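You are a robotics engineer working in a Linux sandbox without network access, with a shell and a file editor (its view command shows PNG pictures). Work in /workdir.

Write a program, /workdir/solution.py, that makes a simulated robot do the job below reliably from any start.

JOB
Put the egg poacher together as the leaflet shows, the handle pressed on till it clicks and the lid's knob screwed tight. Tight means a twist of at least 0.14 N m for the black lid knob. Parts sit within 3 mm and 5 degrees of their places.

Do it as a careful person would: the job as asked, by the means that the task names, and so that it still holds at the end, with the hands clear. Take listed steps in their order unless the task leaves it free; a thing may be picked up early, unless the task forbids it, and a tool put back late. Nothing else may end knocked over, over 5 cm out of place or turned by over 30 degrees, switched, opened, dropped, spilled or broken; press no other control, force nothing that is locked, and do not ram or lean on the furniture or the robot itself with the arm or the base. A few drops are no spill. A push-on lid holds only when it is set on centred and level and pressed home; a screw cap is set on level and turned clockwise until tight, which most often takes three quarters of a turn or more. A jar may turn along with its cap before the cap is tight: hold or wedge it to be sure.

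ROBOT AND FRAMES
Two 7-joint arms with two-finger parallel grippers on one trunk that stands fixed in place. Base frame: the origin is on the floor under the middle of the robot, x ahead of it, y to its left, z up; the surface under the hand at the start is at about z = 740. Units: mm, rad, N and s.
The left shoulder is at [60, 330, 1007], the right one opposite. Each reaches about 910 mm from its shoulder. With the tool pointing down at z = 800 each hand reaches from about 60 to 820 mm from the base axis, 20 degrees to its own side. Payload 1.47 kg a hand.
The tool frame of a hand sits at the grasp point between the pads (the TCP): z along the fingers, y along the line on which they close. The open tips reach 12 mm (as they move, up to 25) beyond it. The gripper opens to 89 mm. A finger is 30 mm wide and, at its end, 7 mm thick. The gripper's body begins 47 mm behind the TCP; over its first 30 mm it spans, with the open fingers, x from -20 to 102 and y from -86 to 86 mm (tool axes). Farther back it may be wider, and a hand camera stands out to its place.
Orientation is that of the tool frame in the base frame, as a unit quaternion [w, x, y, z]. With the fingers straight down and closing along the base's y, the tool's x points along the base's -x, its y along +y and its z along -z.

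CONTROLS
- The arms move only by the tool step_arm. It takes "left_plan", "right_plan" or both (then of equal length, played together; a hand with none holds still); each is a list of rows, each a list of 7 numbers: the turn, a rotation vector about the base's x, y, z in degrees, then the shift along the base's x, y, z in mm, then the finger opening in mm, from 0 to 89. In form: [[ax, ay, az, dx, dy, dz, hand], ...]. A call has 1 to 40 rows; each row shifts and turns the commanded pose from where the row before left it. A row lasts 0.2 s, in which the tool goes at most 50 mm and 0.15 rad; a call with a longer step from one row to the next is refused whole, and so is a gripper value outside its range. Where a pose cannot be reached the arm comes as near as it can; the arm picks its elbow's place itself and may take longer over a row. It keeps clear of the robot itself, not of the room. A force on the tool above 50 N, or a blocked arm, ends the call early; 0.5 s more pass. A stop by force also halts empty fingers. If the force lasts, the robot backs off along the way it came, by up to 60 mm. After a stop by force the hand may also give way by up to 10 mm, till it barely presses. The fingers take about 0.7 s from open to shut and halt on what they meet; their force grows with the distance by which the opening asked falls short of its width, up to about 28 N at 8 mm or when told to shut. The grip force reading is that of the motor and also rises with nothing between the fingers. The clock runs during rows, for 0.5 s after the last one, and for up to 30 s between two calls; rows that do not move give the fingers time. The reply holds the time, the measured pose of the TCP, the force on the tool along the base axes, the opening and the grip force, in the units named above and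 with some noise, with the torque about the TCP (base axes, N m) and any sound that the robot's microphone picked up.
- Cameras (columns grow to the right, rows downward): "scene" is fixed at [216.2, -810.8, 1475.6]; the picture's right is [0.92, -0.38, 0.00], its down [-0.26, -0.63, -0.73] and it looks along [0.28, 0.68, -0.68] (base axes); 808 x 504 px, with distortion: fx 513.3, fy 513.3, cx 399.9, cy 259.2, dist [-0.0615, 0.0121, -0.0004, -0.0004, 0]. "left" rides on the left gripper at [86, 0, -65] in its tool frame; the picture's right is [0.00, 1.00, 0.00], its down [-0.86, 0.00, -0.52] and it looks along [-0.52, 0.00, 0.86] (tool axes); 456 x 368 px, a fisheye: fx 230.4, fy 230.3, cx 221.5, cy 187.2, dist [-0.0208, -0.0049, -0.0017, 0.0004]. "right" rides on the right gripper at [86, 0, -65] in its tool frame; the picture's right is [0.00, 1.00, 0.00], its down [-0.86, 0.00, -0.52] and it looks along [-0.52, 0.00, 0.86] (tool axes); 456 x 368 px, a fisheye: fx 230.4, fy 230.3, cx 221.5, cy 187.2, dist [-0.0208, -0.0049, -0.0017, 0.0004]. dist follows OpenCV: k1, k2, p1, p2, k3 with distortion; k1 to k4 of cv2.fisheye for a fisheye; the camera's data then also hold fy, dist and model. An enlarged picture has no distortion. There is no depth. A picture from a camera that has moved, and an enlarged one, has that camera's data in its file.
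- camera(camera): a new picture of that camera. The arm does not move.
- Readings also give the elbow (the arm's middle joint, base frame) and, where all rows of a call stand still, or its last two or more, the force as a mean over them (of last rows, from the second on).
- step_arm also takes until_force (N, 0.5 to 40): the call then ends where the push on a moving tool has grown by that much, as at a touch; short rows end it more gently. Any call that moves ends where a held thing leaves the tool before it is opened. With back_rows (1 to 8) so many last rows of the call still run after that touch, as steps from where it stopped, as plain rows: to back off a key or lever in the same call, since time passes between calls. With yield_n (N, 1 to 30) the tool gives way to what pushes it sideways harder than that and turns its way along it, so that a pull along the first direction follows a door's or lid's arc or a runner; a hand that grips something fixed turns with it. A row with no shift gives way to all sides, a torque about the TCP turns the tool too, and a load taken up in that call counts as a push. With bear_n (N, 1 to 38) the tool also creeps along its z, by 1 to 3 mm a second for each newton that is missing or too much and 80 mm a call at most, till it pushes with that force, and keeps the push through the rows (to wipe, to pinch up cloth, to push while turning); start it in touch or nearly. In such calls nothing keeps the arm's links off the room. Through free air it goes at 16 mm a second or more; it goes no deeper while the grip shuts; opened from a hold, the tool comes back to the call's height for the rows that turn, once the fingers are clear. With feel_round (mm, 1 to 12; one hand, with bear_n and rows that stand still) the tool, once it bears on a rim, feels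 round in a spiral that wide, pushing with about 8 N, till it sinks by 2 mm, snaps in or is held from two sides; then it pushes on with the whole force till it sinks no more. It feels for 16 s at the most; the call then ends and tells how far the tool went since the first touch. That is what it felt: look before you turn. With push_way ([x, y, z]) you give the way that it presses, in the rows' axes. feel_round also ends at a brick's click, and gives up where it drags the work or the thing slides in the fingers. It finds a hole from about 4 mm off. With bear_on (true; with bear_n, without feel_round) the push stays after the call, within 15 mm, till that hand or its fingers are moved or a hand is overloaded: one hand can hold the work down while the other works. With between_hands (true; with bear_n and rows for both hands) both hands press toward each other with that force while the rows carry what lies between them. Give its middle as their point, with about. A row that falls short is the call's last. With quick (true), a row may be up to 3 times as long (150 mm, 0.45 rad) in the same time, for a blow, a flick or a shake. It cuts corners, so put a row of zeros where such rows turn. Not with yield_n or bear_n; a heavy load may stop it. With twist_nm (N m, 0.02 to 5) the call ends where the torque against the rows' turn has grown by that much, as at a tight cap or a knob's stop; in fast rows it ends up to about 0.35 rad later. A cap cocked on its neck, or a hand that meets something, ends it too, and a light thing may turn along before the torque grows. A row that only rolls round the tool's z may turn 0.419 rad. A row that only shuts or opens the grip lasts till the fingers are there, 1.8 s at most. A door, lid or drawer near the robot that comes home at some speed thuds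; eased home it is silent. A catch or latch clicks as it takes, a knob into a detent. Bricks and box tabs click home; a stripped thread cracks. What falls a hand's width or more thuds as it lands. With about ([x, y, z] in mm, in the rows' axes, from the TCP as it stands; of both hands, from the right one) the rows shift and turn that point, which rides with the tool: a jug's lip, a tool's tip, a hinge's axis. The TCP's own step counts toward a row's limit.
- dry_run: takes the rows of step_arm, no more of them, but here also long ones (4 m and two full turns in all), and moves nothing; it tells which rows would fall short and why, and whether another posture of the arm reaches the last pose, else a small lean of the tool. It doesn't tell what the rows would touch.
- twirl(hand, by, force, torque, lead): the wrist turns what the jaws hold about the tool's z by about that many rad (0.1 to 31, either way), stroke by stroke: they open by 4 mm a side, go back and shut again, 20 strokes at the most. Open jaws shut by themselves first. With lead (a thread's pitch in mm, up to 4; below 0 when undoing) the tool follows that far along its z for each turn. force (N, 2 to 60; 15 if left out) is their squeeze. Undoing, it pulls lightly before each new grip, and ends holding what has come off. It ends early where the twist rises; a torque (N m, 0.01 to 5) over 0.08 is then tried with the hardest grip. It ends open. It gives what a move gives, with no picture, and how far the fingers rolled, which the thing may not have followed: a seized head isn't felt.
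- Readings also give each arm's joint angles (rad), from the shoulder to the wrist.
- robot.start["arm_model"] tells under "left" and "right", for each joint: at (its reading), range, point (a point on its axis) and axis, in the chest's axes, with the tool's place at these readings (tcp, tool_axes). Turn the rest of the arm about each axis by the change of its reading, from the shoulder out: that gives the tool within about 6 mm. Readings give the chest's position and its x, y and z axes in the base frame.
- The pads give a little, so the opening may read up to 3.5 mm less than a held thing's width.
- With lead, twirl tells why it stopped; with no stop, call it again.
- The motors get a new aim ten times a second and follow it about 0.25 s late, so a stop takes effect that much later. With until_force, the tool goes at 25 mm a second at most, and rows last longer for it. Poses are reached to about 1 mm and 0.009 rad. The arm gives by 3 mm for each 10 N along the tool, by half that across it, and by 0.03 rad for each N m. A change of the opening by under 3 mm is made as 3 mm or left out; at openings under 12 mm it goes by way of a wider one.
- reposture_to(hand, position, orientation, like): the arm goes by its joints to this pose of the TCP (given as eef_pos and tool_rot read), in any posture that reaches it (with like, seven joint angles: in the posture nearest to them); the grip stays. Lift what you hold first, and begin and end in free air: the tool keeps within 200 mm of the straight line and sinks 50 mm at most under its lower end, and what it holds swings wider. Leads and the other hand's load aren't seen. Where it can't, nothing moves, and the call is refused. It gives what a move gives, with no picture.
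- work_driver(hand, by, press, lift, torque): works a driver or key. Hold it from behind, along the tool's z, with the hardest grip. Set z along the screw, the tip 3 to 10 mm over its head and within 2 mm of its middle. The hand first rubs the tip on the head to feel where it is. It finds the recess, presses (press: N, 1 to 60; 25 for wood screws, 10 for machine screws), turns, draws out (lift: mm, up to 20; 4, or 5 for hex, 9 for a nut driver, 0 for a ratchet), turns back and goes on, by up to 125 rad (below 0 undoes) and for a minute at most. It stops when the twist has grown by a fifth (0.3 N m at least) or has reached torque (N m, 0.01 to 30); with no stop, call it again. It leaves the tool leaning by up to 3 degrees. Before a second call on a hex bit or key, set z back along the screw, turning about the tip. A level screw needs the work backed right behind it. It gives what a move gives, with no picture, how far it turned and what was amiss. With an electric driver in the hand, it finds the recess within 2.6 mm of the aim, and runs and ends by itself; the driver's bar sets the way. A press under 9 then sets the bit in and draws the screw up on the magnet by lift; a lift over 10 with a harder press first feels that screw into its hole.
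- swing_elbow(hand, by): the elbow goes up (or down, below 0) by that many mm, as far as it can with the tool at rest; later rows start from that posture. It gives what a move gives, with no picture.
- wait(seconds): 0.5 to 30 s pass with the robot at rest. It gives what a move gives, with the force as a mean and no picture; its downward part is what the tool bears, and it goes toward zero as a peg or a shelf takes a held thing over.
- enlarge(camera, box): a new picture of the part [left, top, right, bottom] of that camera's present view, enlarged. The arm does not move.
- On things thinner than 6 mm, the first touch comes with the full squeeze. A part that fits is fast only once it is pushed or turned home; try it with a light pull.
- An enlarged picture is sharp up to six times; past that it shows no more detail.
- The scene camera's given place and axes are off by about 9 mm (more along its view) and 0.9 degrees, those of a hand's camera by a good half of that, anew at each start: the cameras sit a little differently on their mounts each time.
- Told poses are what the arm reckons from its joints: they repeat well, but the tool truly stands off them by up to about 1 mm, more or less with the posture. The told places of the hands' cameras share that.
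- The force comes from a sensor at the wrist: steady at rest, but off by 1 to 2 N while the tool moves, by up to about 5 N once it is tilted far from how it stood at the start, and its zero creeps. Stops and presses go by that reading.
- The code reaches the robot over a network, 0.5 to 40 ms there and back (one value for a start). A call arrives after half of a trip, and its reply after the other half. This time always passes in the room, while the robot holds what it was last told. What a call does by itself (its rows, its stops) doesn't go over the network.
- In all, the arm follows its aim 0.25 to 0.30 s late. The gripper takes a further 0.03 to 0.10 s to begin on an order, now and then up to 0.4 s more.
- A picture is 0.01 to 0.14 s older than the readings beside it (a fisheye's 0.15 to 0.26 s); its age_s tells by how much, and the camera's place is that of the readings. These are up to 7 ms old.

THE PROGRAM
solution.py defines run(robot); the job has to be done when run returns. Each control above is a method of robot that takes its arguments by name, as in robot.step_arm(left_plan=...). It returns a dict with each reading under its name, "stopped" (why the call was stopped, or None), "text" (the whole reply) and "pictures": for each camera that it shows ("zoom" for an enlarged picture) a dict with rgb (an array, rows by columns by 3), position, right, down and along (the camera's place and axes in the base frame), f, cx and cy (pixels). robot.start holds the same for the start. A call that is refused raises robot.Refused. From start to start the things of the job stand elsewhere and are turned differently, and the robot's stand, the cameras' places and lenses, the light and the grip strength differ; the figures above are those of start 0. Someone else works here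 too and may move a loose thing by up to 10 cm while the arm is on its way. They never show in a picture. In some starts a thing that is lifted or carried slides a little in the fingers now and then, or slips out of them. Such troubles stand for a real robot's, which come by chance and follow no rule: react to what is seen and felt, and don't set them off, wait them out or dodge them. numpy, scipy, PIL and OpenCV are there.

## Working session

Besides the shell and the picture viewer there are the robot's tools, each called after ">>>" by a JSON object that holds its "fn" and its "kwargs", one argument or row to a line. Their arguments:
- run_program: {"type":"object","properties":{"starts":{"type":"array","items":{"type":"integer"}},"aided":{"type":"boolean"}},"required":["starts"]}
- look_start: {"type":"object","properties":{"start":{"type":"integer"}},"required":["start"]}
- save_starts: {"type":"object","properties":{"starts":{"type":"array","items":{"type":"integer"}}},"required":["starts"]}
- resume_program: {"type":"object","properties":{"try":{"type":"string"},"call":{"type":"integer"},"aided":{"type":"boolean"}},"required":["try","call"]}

Start 0 reads:
time_s: 0.0
left_eef_pos: [429.4, 173.0, 1072.0]
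left_tool_rot: [0.0, 0.0, 1.0, 0.001]
left_contact_force: [0.0, 0.0, 0.0]
left_ft_torque: [0.0, 0.0, 0.0]
left_opening: 88.7
left_grip_force: 0.1
left_joint angles: [0.686, -0.272, -0.243, 2.012, -0.066, 1.395, -2.679]
left_elbow: [45.1, 358.1, 1303.1]
right_eef_pos: [443.9, -129.2, 1037.7]
right_tool_rot: [0.0, -0.001, 1.0, 0.0]
right_contact_force: [0.0, 0.0, 0.0]
right_ft_torque: [0.0, 0.0, 0.0]
right_opening: 88.7
right_grip_force: 0.0
right_joint angles: [0.96, -0.173, -0.44, 2.005, -0.077, 1.293, -2.597]
right_elbow: [75.9, -345.9, 1304.0]
chest position: [-0.0, -0.1, 1006.8]
chest axes: [[1.0, 0.0, 0.0], [0.0, 1.0, 0.0], [0.0, 0.0, 1.0]]
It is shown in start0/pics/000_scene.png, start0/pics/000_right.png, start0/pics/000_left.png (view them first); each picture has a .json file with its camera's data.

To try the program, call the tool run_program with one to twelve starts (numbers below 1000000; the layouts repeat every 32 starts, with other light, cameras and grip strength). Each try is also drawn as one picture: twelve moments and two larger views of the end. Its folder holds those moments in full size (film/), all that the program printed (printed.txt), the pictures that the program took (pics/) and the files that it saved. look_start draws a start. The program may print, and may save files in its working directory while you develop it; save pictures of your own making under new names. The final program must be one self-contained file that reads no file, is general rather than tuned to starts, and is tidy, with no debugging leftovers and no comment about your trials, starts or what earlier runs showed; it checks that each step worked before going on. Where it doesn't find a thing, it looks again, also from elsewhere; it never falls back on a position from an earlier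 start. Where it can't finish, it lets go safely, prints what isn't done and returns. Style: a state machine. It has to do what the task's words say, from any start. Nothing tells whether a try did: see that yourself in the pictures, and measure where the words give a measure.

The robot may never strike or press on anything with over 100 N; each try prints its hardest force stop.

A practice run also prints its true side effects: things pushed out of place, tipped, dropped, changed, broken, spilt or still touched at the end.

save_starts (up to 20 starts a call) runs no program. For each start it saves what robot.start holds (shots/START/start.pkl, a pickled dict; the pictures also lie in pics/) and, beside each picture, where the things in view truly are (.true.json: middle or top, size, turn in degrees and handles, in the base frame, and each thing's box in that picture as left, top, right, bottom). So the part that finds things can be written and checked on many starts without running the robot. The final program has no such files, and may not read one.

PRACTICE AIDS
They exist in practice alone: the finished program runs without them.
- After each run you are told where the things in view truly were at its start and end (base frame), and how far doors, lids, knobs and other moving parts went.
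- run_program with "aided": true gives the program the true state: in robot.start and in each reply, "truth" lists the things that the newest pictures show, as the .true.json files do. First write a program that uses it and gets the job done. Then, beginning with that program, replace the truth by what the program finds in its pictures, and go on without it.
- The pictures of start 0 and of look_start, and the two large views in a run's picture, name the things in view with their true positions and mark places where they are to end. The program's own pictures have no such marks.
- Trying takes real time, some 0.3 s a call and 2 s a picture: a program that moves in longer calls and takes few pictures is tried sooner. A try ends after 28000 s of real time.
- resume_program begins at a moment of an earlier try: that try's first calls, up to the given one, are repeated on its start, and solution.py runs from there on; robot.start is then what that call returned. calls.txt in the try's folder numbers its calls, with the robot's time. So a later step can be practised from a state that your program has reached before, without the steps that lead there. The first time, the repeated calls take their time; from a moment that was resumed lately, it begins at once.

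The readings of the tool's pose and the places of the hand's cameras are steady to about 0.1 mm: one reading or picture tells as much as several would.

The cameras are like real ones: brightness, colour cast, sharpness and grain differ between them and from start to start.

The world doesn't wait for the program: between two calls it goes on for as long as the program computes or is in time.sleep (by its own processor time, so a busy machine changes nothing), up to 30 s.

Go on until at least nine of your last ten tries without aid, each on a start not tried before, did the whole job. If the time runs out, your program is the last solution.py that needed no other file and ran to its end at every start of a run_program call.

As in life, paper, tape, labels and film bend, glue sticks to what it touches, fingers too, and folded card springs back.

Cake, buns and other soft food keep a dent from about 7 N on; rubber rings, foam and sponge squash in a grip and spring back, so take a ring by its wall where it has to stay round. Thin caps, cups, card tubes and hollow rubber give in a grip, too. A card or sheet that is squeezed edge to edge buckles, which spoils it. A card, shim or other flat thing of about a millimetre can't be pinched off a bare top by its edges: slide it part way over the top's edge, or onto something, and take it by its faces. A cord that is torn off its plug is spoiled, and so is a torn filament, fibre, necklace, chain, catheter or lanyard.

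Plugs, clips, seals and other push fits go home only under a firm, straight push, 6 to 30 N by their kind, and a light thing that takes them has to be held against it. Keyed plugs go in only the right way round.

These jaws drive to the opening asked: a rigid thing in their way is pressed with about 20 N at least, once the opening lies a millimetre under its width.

```bash
cd /workdir; ls -laR . | head -50; cat start0/pics/*.json; nproc; free -g; python3 -V; pip list 2>/dev/null
```

```text
.:
total 16
drwxr-xr-x  4 agent agent 4096 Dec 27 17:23 .
drwxr-xr-x 22 root  root  4096 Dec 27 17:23 ..
drwxr-xr-x  2 agent agent 4096 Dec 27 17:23 pics
drwxr-xr-x  3 agent agent 4096 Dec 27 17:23 start0

./pics:
total 8
drwxr-xr-x 2 agent agent 4096 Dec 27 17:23 .
drwxr-xr-x 4 agent agent 4096 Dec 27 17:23 ..

./start0:
total 12
drwxr-xr-x 3 agent agent 4096 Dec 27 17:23 .
drwxr-xr-x 4 agent agent 4096 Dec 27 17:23 ..
drwxr-xr-x 2 agent agent 4096 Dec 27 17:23 pics

./start0/pics:
total 956
drwxr-xr-x 2 agent agent   4096 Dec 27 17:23 .
drwxr-xr-x 3 agent agent   4096 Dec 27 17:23 ..
-rw-r--r-- 1 agent agent    268 Jan  1  1970 000_left.json
-rw-r--r-- 1 agent agent 245404 Jan  1  1970 000_left.png
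-rw-r--r-- 1 agent agent    274 Jan  1  1970 000_right.json
-rw-r--r-- 1 agent agent 249802 Jan  1  1970 000_right.png
-rw-r--r-- 1 agent agent    276 Jan  1  1970 000_scene.json
-rw-r--r-- 1 agent agent 459972 Jan  1  1970 000_scene.png
{"position": [343.6, 174.2, 1137.4], "right": [0.0012, 1.0, 0.0005], "down": [0.856, -0.0013, 0.517], "along": [0.517, -0.0002, -0.856], "f": 230.4, "cx": 221.5, "cy": 187.2, "fy": 230.3, "dist": [-0.0208, -0.0049, -0.0017, 0.0004], "model": "fisheye", "age_s": 0.176}{"position": [357.4, -130.0, 1102.4], "right": [-0.0005, 1.0, -0.0006], "down": [0.8558, 0.0008, 0.5174], "along": [0.5174, -0.0002, -0.8558], "f": 230.4, "cx": 221.5, "cy": 187.2, "fy": 230.3, "dist": [-0.0208, -0.0049, -0.0017, 0.0004], "model": "fisheye", "age_s": 0.214}{"position": [216.2, -810.8, 1475.6], "right": [0.9234, -0.3839, 0.0], "down": [-0.2617, -0.6293, -0.7318], "along": [0.281, 0.6757, -0.6815], "f": 513.3, "cx": 399.9, "cy": 259.2, "fy": 513.3, "dist": [-0.0615, 0.0121, -0.0004, -0.0004, 0], "model": "radial", "age_s": 0.049}2
               total        used        free      shared  buff/cache   available
Mem:               3           0           3           0           0           3
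Swap:              0           0           0
Python 3.13.15
```

View /workdir/start0/pics/000_scene.png

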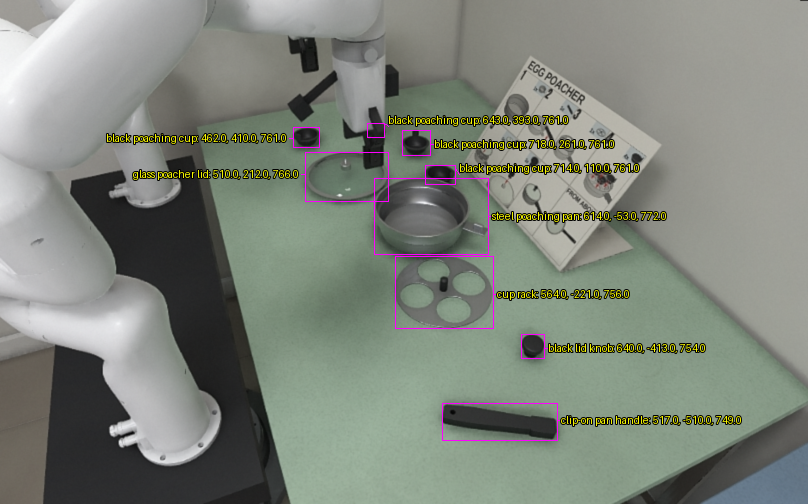

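View /workdir/start0/pics/000_right.png

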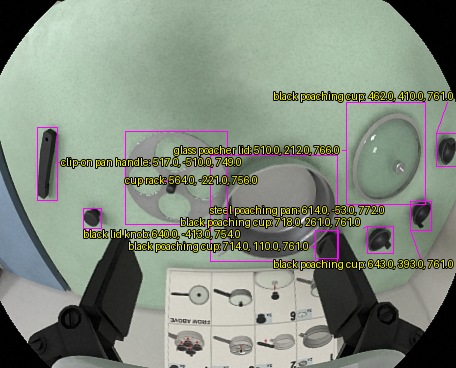

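View /workdir/start0/pics/000_left.png

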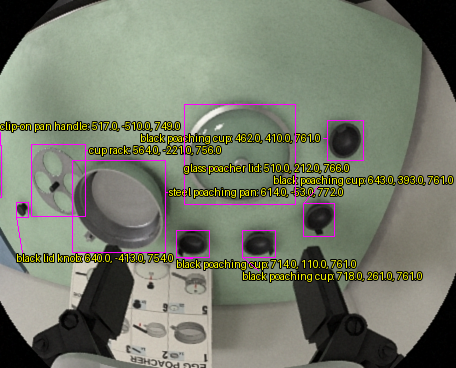

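```bash
cd /workdir; cat > solution.py <<'EOF'
import numpy as np, json
from PIL import Image
def run(robot):
    s = robot.start
    for k,v in s.items():
        if k!='pictures': print(k, v)
    for name,box in [('a',[470,50,670,275]),('b',[470,50,600,170]),('c',[540,110,670,270]),('d',[370,170,500,260]),('e',[390,250,500,330]),('f',[430,390,570,450]),('g',[290,110,470,210])]:
        r = robot.enlarge(camera='scene', box=box)
        print(r['text'])
        z = r['pictures']['zoom']
        print({k:(v if k!='rgb' else v.shape) for k,v in z.items()})
    r = robot.enlarge(camera='right', box=[160,260,345,368])
    z = r['pictures']['zoom']
    print({k:(v if k!='rgb' else v.shape) for k,v in z.items()})
EOF
```

```text
(no output)
```

>>> {"fn": "run_program", "kwargs": {
  "starts": [0],
  "aided": true
}}

```text
start 0: the program ran to its end; ended at 0 s after 8 calls; force stops 0; side effects: none; picture: runs/001_start0/film.png
truly, at the start (base frame, mm): steel poaching pan middle [614.0, -53.0, 772.0], turned -51.0 degrees; cup rack middle [564.0, -221.0, 756.0], turned -50.0 degrees; black poaching cup middle [714.0, 110.0, 761.0], turned -56.0 degrees; black poaching cup middle [718.0, 261.0, 761.0], turned 68.0 degrees; black poaching cup middle [643.0, 393.0, 761.0], turned 9.0 degrees; black poaching cup middle [462.0, 410.0, 761.0], turned -142.0 degrees; glass poacher lid middle [510.0, 212.0, 766.0], turned -93.0 degrees; black lid knob middle [640.0, -413.0, 754.0], turned 78.0 degrees; clip-on pan handle middle [517.0, -510.0, 749.0], turned 148.0 degrees
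truly, at the end (base frame, mm): steel poaching pan middle [614.0, -53.0, 772.0], turned -51.0 degrees; cup rack middle [564.0, -221.0, 756.0], turned -50.0 degrees; black poaching cup middle [714.0, 110.0, 761.0], turned -56.0 degrees; black poaching cup middle [718.0, 261.0, 761.0], turned 68.0 degrees; black poaching cup middle [643.0, 393.0, 761.0], turned 9.0 degrees; black poaching cup middle [462.0, 410.0, 761.0], turned -142.0 degrees; glass poacher lid middle [510.0, 212.0, 766.0], turned -93.0 degrees; black lid knob middle [640.0, -413.0, 754.0], turned 78.0 degrees; clip-on pan handle middle [517.0, -510.0, 749.0], turned 148.0 degrees
 -129.3, 30.5], 'tool_axes': [[-1.0, -0.001, -0.0002], [-0.001, 1.0, -0.0001], [0.0002, -0.0001, -1.0]]}}
2.19 times; it has an f, cx and cy of its own
{'position': array([ 216.2, -810.8, 1475.6]), 'right': array([ 0.9234, -0.3839,  0.    ]), 'down': array([-0.2617, -0.6293, -0.7318]), 'along': array([ 0.281 ,  0.6757, -0.6815]), 'f': 1126.6, 'cx': 22.3, 'cy': 471.2, 'age_s': 0.046, 'rgb': (507, 808, 3)}
4.09 times; it has an f, cx and cy of its own
{'position': array([ 216.2, -810.8, 1475.6]), 'right': array([ 0.9234, -0.3839,  0.    ]), 'down': array([-0.2617, -0.6293, -0.7318]), 'along': array([ 0.281 ,  0.6757, -0.6815]), 'f': 2101.2, 'cx': -157.7, 'cy': 872.5, 'age_s': 0.053, 'rgb': (507, 808, 3)}
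3.10 times; it has an f, cx and cy of its own
{'position': array([ 216.2, -810.8, 1475.6]), 'right': array([ 0.9234, -0.3839,  0.    ]), 'down': array([-0.2617, -0.6293, -0.7318]), 'along': array([ 0.281 ,  0.6757, -0.6815]), 'f': 1591.2, 'cx': -242.3, 'cy': 472.4, 'age_s': 0.049, 'rgb': (507, 808, 3)}
5.61 times; it has an f, cx and cy of its own
{'position': array([ 216.2, -810.8, 1475.6]), 'right': array([ 0.9234, -0.3839,  0.    ]), 'down': array([-0.2617, -0.6293, -0.7318]), 'along': array([ 0.281 ,  0.6757, -0.6815]), 'f': 2877.6, 'cx': 206.1, 'cy': 502.2, 'age_s': 0.036, 'rgb': (507, 808, 3)}
6.31 times; it has an f, cx and cy of its own
{'position': array([ 216.2, -810.8, 1475.6]), 'right': array([ 0.9234, -0.3839,  0.    ]), 'down': array([-0.2617, -0.6293, -0.7318]), 'along': array([ 0.281 ,  0.6757, -0.6815]), 'f': 3238.5, 'cx': 118.1, 'cy': 58.0, 'age_s': 0.043, 'rgb': (507, 808, 3)}
5.67 times; it has an f, cx and cy of its own
{'position': array([ 216.2, -810.8, 1475.6]), 'right': array([ 0.9234, -0.3839,  0.    ]), 'down': array([-0.2617, -0.6293, -0.7318]), 'along': array([ 0.281 ,  0.6757, -0.6815]), 'f': 2908.3, 'cx': -171.2, 'cy': -668.1, 'age_s': 0.039, 'rgb': (507, 808, 3)}
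4.46 times; it has an f, cx and cy of its own
{'position': array([ 216.2, -810.8, 1475.6]), 'right': array([ 0.9234, -0.3839,  0.    ]), 'down': array([-0.2617, -0.6293, -0.7318]), 'along': array([ 0.281 ,  0.6757, -0.6815]), 'f': 2288.3, 'cx': 493.3, 'cy': 697.8, 'age_s': 0.046, 'rgb': (507, 808, 3)}
{'position': array([ 357.3, -130. , 1102.4]), 'right': array([-3.e-04,  1.e+00, -4.e-04]), 'down': array([8.559e-01, 4.000e-04, 5.172e-01]), 'along': array([ 5.172e-01, -1.000e-04, -8.559e-01]), 'f': 381.7, 'cx': 138.2, 'cy': -67.8, 'age_s': 0.197, 'rgb': (456, 456, 3)}
```

>>> {"fn": "save_starts", "kwargs": {
  "starts": [0,1,2,3,4,5,6,7,8,9,10,11,12,13,14,15]
}}

```text
shots/0: start.pkl, pics/000_scene.true.json, pics/000_right.true.json, pics/000_left.true.json
shots/1: start.pkl, pics/000_scene.true.json, pics/000_right.true.json, pics/000_left.true.json
shots/2: start.pkl, pics/000_scene.true.json, pics/000_right.true.json, pics/000_left.true.json
shots/3: start.pkl, pics/000_scene.true.json, pics/000_right.true.json, pics/000_left.true.json
shots/4: start.pkl, pics/000_scene.true.json, pics/000_right.true.json, pics/000_left.true.json
shots/5: start.pkl, pics/000_scene.true.json, pics/000_right.true.json, pics/000_left.true.json
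shots/6: start.pkl, pics/000_scene.true.json, pics/000_right.true.json, pics/000_left.true.json
shots/7: start.pkl, pics/000_scene.true.json, pics/000_right.true.json, pics/000_left.true.json
shots/8: start.pkl, pics/000_scene.true.json, pics/000_right.true.json, pics/000_left.true.json
shots/9: start.pkl, pics/000_scene.true.json, pics/000_right.true.json, pics/000_left.true.json
shots/10: start.pkl, pics/000_scene.true.json, pics/000_right.true.json, pics/000_left.true.json
shots/11: start.pkl, pics/000_scene.true.json, pics/000_right.true.json, pics/000_left.true.json
shots/12: start.pkl, pics/000_scene.true.json, pics/000_right.true.json, pics/000_left.true.json
shots/13: start.pkl, pics/000_scene.true.json, pics/000_right.true.json, pics/000_left.true.json
shots/14: start.pkl, pics/000_scene.true.json, pics/000_right.true.json, pics/000_left.true.json
shots/15: start.pkl, pics/000_scene.true.json, pics/000_right.true.json, pics/000_left.true.json
```

```bash
cd /workdir; ls -R runs/001_start0 shots/0; cat runs/001_start0/printed.txt | cut -c1-6000; cat shots/0/pics/000_scene.true.json
```

```text
runs/001_start0:
calls.txt
film
film.png
pics
printed.txt
solution.py

runs/001_start0/film:
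00_0s.png
01_0s.png
02_0s.png
03_0s.png
04_0s.png
05_0s.png
06_0s.png
07_0s.png
08_0s.png
09_0s.png
10_0s.png
11_0s.png

runs/001_start0/pics:
000_left.json
000_left.png
000_right.json
000_right.png
000_scene.json
000_scene.png
001_zoom.json
001_zoom.png
002_zoom.json
002_zoom.png
003_zoom.json
003_zoom.png
004_zoom.json
004_zoom.png
005_zoom.json
005_zoom.png
006_zoom.json
006_zoom.png
007_zoom.json
007_zoom.png
008_zoom.json
008_zoom.png

shots/0:
pics
start.pkl

shots/0/pics:
000_left.json
000_left.png
000_left.true.json
000_right.json
000_right.png
000_right.true.json
000_scene.json
000_scene.png
000_scene.true.json
stopped None
text time_s: 0.0
left_eef_pos: [429.4, 173.0, 1072.0]
left_tool_rot: [0.0, 0.0, 1.0, 0.001]
left_contact_force: [0.0, 0.0, 0.0]
left_ft_torque: [0.0, 0.0, 0.0]
left_opening: 88.7
left_grip_force: 0.1
left_joint angles: [0.686, -0.272, -0.243, 2.012, -0.066, 1.395, -2.679]
left_elbow: [45.1, 358.1, 1303.1]
right_eef_pos: [443.9, -129.2, 1037.7]
right_tool_rot: [0.0, -0.001, 1.0, 0.0]
right_contact_force: [0.0, 0.0, 0.0]
right_ft_torque: [0.0, 0.0, 0.0]
right_opening: 88.7
right_grip_force: 0.0
right_joint angles: [0.96, -0.173, -0.44, 2.005, -0.077, 1.293, -2.597]
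right_elbow: [75.9, -345.9, 1304.0]
chest position: [-0.0, -0.1, 1006.8]
chest axes: [[1.0, 0.0, 0.0], [0.0, 1.0, 0.0], [0.0, 0.0, 1.0]]
time_s 0.0
left_eef_pos [429.4, 173.0, 1072.0]
left_tool_rot [0.0, 0.0, 1.0, 0.001]
left_contact_force [0.0, 0.0, 0.0]
left_ft_torque [0.0, 0.0, 0.0]
left_opening 88.7
left_grip_force 0.1
left_joint angles [0.686, -0.272, -0.243, 2.012, -0.066, 1.395, -2.679]
left_elbow [45.1, 358.1, 1303.1]
right_eef_pos [443.9, -129.2, 1037.7]
right_tool_rot [0.0, -0.001, 1.0, 0.0]
right_contact_force [0.0, 0.0, 0.0]
right_ft_torque [0.0, 0.0, 0.0]
right_opening 88.7
right_grip_force 0.0
right_joint angles [0.96, -0.173, -0.44, 2.005, -0.077, 1.293, -2.597]
right_elbow [75.9, -345.9, 1304.0]
chest position [-0.0, -0.1, 1006.8]
chest axes [[1.0, 0.0, 0.0], [0.0, 1.0, 0.0], [0.0, 0.0, 1.0]]
truth [{'name': 'steel poaching pan', 'centre': [614.0, -53.0, 772.0], 'size': [250.0, 203.0, 64.0], 'yaw': -51.0, 'tilt': 0, 'foot_top_z': [740.0, 804.0]}, {'name': 'cup rack', 'centre': [564.0, -221.0, 756.0], 'size': [189.0, 189.0, 32.0], 'yaw': -50.0, 'tilt': 0, 'foot_top_z': [740.0, 772.0]}, {'name': 'black poaching cup', 'centre': [714.0, 110.0, 761.0], 'size': [72.0, 72.0, 43.0], 'yaw': -56.0, 'tilt': 0, 'foot_top_z': [740.0, 783.0]}, {'name': 'black poaching cup', 'centre': [718.0, 261.0, 761.0], 'size': [72.0, 72.0, 43.0], 'yaw': 68.0, 'tilt': 0, 'foot_top_z': [740.0, 783.0]}, {'name': 'black poaching cup', 'centre': [643.0, 393.0, 761.0], 'size': [72.0, 72.0, 43.0], 'yaw': 9.0, 'tilt': 0, 'foot_top_z': [740.0, 783.0]}, {'name': 'black poaching cup', 'centre': [462.0, 410.0, 761.0], 'size': [72.0, 72.0, 43.0], 'yaw': -142.0, 'tilt': 0, 'foot_top_z': [740.0, 783.0]}, {'name': 'glass poacher lid', 'centre': [510.0, 212.0, 766.0], 'size': [204.0, 204.0, 53.0],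 'yaw': -93.0, 'tilt': 0, 'foot_top_z': [740.0, 793.0]}, {'name': 'black lid knob', 'centre': [640.0, -413.0, 754.0], 'size': [38.0, 38.0, 28.0], 'yaw': 78.0, 'tilt': 0, 'foot_top_z': [740.0, 768.0]}, {'name': 'clip-on pan handle', 'centre': [517.0, -510.0, 749.0], 'size': [173.0, 28.0, 18.0], 'yaw': 148.0, 'tilt': 0, 'foot_top_z': [740.0, 758.0]}]
arm_model {'left': {'at': [0.68522, -0.27175, -0.24312, 2.01167, -0.06667, 1.39487, -2.6796], 'range': [[-3.05433, 3.05433], [-2.02458, 2.05949], [-3.05433, 3.05433], [-0.05236, 3.15905], [-3.05433, 3.05433], [-1.65806, 3.10669], [-3.05433, 3.05433]], 'point': [[60.0, 330.0, 0.0], [60.0, 330.0, 0.0], [-0.9, 379.8, 282.3], [45.1, 358.5, 295.9], [361.3, 206.6, 312.0], [361.3, 206.6, 312.0], [429.4, 172.8, 214.9]], 'axis': [[0.0, 0.0, -1.0], [0.6329, 0.7743, 0.0], [0.2078, -0.1698, -0.9633], [0.4347, 0.8983, -0.0646], [-0.8812, 0.439, 0.1755], [0.4461, 0.895, 0.001], [-0.0001, -0.0011, 1.0]], 'slides': [False, False, False, False, False, False, False], 'tcp': [429.4, 173.0, 65.1], 'tool_axes': [[-1.0, 0.0005, -0.0001], [0.0005, 1.0, 0.0011], [0.0001, 0.0011, -1.0]]}, 'right': {'at': [0.96011, -0.17279, -0.4407, 2.00556, -0.07662, 1.29329, -2.59653], 'range': [[-3.05433, 3.05433], [-2.02458, 2.05949], [-3.05433, 3.05433], [-0.05236, 3.15905], [-3.05433, 3.05433], [-1.65806, 3.10669], [-3.05433, 3.05433]], 'point': [[60.0, -330.0, 0.0], [60.0, -330.0, 0.0], [31.1, -371.3, 288.6], [76.3, -345.8, 296.8], [378.9, -168.8, 277.3], [378.9, -168.8, 277.3], [443.9, -129.3, 180.3]], 'axis': [[0.0, 0.0, 1.0], [-0.8192, 0.5734, 0.0], [-0.0986, -0.1409, 0.9851], [-0.5, 0.8629, 0.0733], [0.8219, 0.4995, -0.2739], [-0.5194, 0.8545, -0.0002], [0.0002, -0.0001, -1.0]], 'slides': [False, False, False, False, False, False, False], 'tcp': [443.9, -129.3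, 30.5], 'tool_axes': [[-1.0, -0.001, -0.0002], [-0.001, 1.0, -0.0001], [0.0002, -0.0001, -1.0]]}}
2.19 times; it has an f, cx and cy of its own
{'position': array([ 216.2, -810.8, 1475.6]), 'right': array([ 0.9234, -0.3839,  0.    ]), 'down': array([-0.2617, -0.6293, -0.7318]), 'along': array([ 0.281 ,  0.6757, -0.6815]), 'f': 1126.6, 'cx': 22.3, 'cy': 471.2, 'age_s': 0.046, 'rgb': (507, 808, 3)}
4.09 times; it has an f, cx and cy of its own
{'position': array([ 216.2, -810.8, 1475.6]), 'right': array([ 0.9234, -0.3839,  0.    ]), 'down': array([-0.2617, -0.6293, -0.7318]), 'along': array([ 0.281 ,  0.6757, -0.6815]), 'f': 2101.2, 'cx': -157.7, 'cy': 872.5, 'age_s': 0.053, 'rgb': (507, 808, 3)}
3.10 times; it has an f, cx and cy of its own
{'position': array([ 216.2, -810.8, 1475.6]), 'right': array([ 0.9234, -0.3839,  0.    ]), 'down': array([-0.2617, -0.6293, -0.7318]), 'along': array([ 0.281 ,  0.6757, -0.6815]), 'f': 1591.2, 'cx': -242.3, 'cy': 472.4, 'age_s': 0.049, 'rgb': (507, 808, 3)}
5.61 times; it has an f, cx and cy of its own
{'position': array([ 216.2, -810.8, 1475.6]), 'right': array([ 0.9234, -0.3839,  0.    ]), 'down': array([-0.2617, -0.6293, -0.7318]), 'along': array([ 0.281 ,  0.6757, -0.6815]), 'f': 2877.6, 'cx': 206.1, 'cy': 502.2, 'age_s': 0.036, 'rgb': (507, 808, 3)}
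6.31 times; it has an f, cx and cy of its own
{'position': array([ 216.2, -810.8, 1475.6]), 'right': array([ 0.9234, -0.3839,  0.    ]), 'down': array([-0.2617, -0.6293, -0.7318]), 'along': array([ 0.281 ,  0.6757, -0.6815]), 'f': 3238.5, 'cx': 118.1, 'cy': 58.0, 'age_s': 0.043, 'rgb': (507, 808, 3)}
5.67 times; it has an f, cx and cy of its own
{'position': array([ 216.2, -810.8, 1475.6]), 'right': array([ 0.9234, -0.3839,  0.    ]), 'down': array([-0.2617, -0.6293, -0.7318]), 'along': array([ 0.281 ,  0.6757, -0.6815]), 'f': 2908.3, 'cx': -171.2, 'cy': -668.1, 'age_s': 0.039, 'rgb': (507, 808, 3)}
4.46 times; it has an f, cx and cy of its own
{'position': array([ 216.2, -810.8, 1475.6]), 'right': array([ 0.9234, -0.3839,  0.    ]), 'down': array([-0.2617, -0.6293, -0.7318]), 'along': array([ 0.281 ,  0.6757, -0.6815]), 'f': 2288.3, 'cx': 493.3, 'cy': 697.8, 'age_s': 0.046, 'rgb': (507, 808, 3)}
{'position': array([ 357.3, -130. , 1102.4]), 'right': array([-3.e-04,  1.e+00, -4.e-04]), 'down': array([8.559e-01, 4.000e-04, 5.172e-01]), 'along': array([ 5.172e-01, -1.000e-04, -8.559e-01]), 'f': 381.7, 'cx': 138.2, 'cy': -67.8, 'age_s': 0.197, 'rgb': (456, 456, 3)}
{"time_s": 0.0, "things": [{"name": "steel poaching pan", "centre": [614.0, -53.0, 772.0], "size": [250.0, 203.0, 64.0], "yaw": -51.0, "tilt": 0, "foot_top_z": [740.0, 804.0], "box": [374, 178, 488, 254]}, {"name": "cup rack", "centre": [564.0, -221.0, 756.0], "size": [189.0, 189.0, 32.0], "yaw": -50.0, "tilt": 0, "foot_top_z": [740.0, 772.0], "box": [395, 256, 493, 328]}, {"name": "black poaching cup", "centre": [714.0, 110.0, 761.0], "size": [72.0, 72.0, 43.0], "yaw": -56.0, "tilt": 0, "foot_top_z": [740.0, 783.0], "box": [425, 165, 455, 184]}, {"name": "black poaching cup", "centre": [718.0, 261.0, 761.0], "size":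 [72.0, 72.0, 43.0], "yaw": 68.0, "tilt": 0, "foot_top_z": [740.0, 783.0], "box": [402, 130, 430, 155]}, {"name": "black poaching cup", "centre": [643.0, 393.0, 761.0], "size": [72.0, 72.0, 43.0], "yaw": 9.0, "tilt": 0, "foot_top_z": [740.0, 783.0], "box": [367, 123, 384, 137]}, {"name": "black poaching cup", "centre": [462.0, 410.0, 761.0], "size": [72.0, 72.0, 43.0], "yaw": -142.0, "tilt": 0, "foot_top_z": [740.0, 783.0], "box": [293, 127, 319, 147]}, {"name": "glass poacher lid", "centre": [510.0, 212.0, 766.0], "size": [204.0, 204.0, 53.0], "yaw": -93.0, "tilt": 0, "foot_top_z": [740.0, 793.0], "box": [305, 152, 388, 201]}, {"name": "black lid knob", "centre": [640.0, -413.0, 754.0], "size": [38.0, 38.0, 28.0], "yaw": 78.0, "tilt": 0, "foot_top_z": [740.0, 768.0], "box": [521, 334, 544, 358]}, {"name": "clip-on pan handle", "centre": [517.0, -510.0, 749.0], "size": [173.0, 28.0, 18.0], "yaw": 148.0, "tilt": 0, "foot_top_z": [740.0, 758.0], "box": [442, 403, 557, 440]}]}
```

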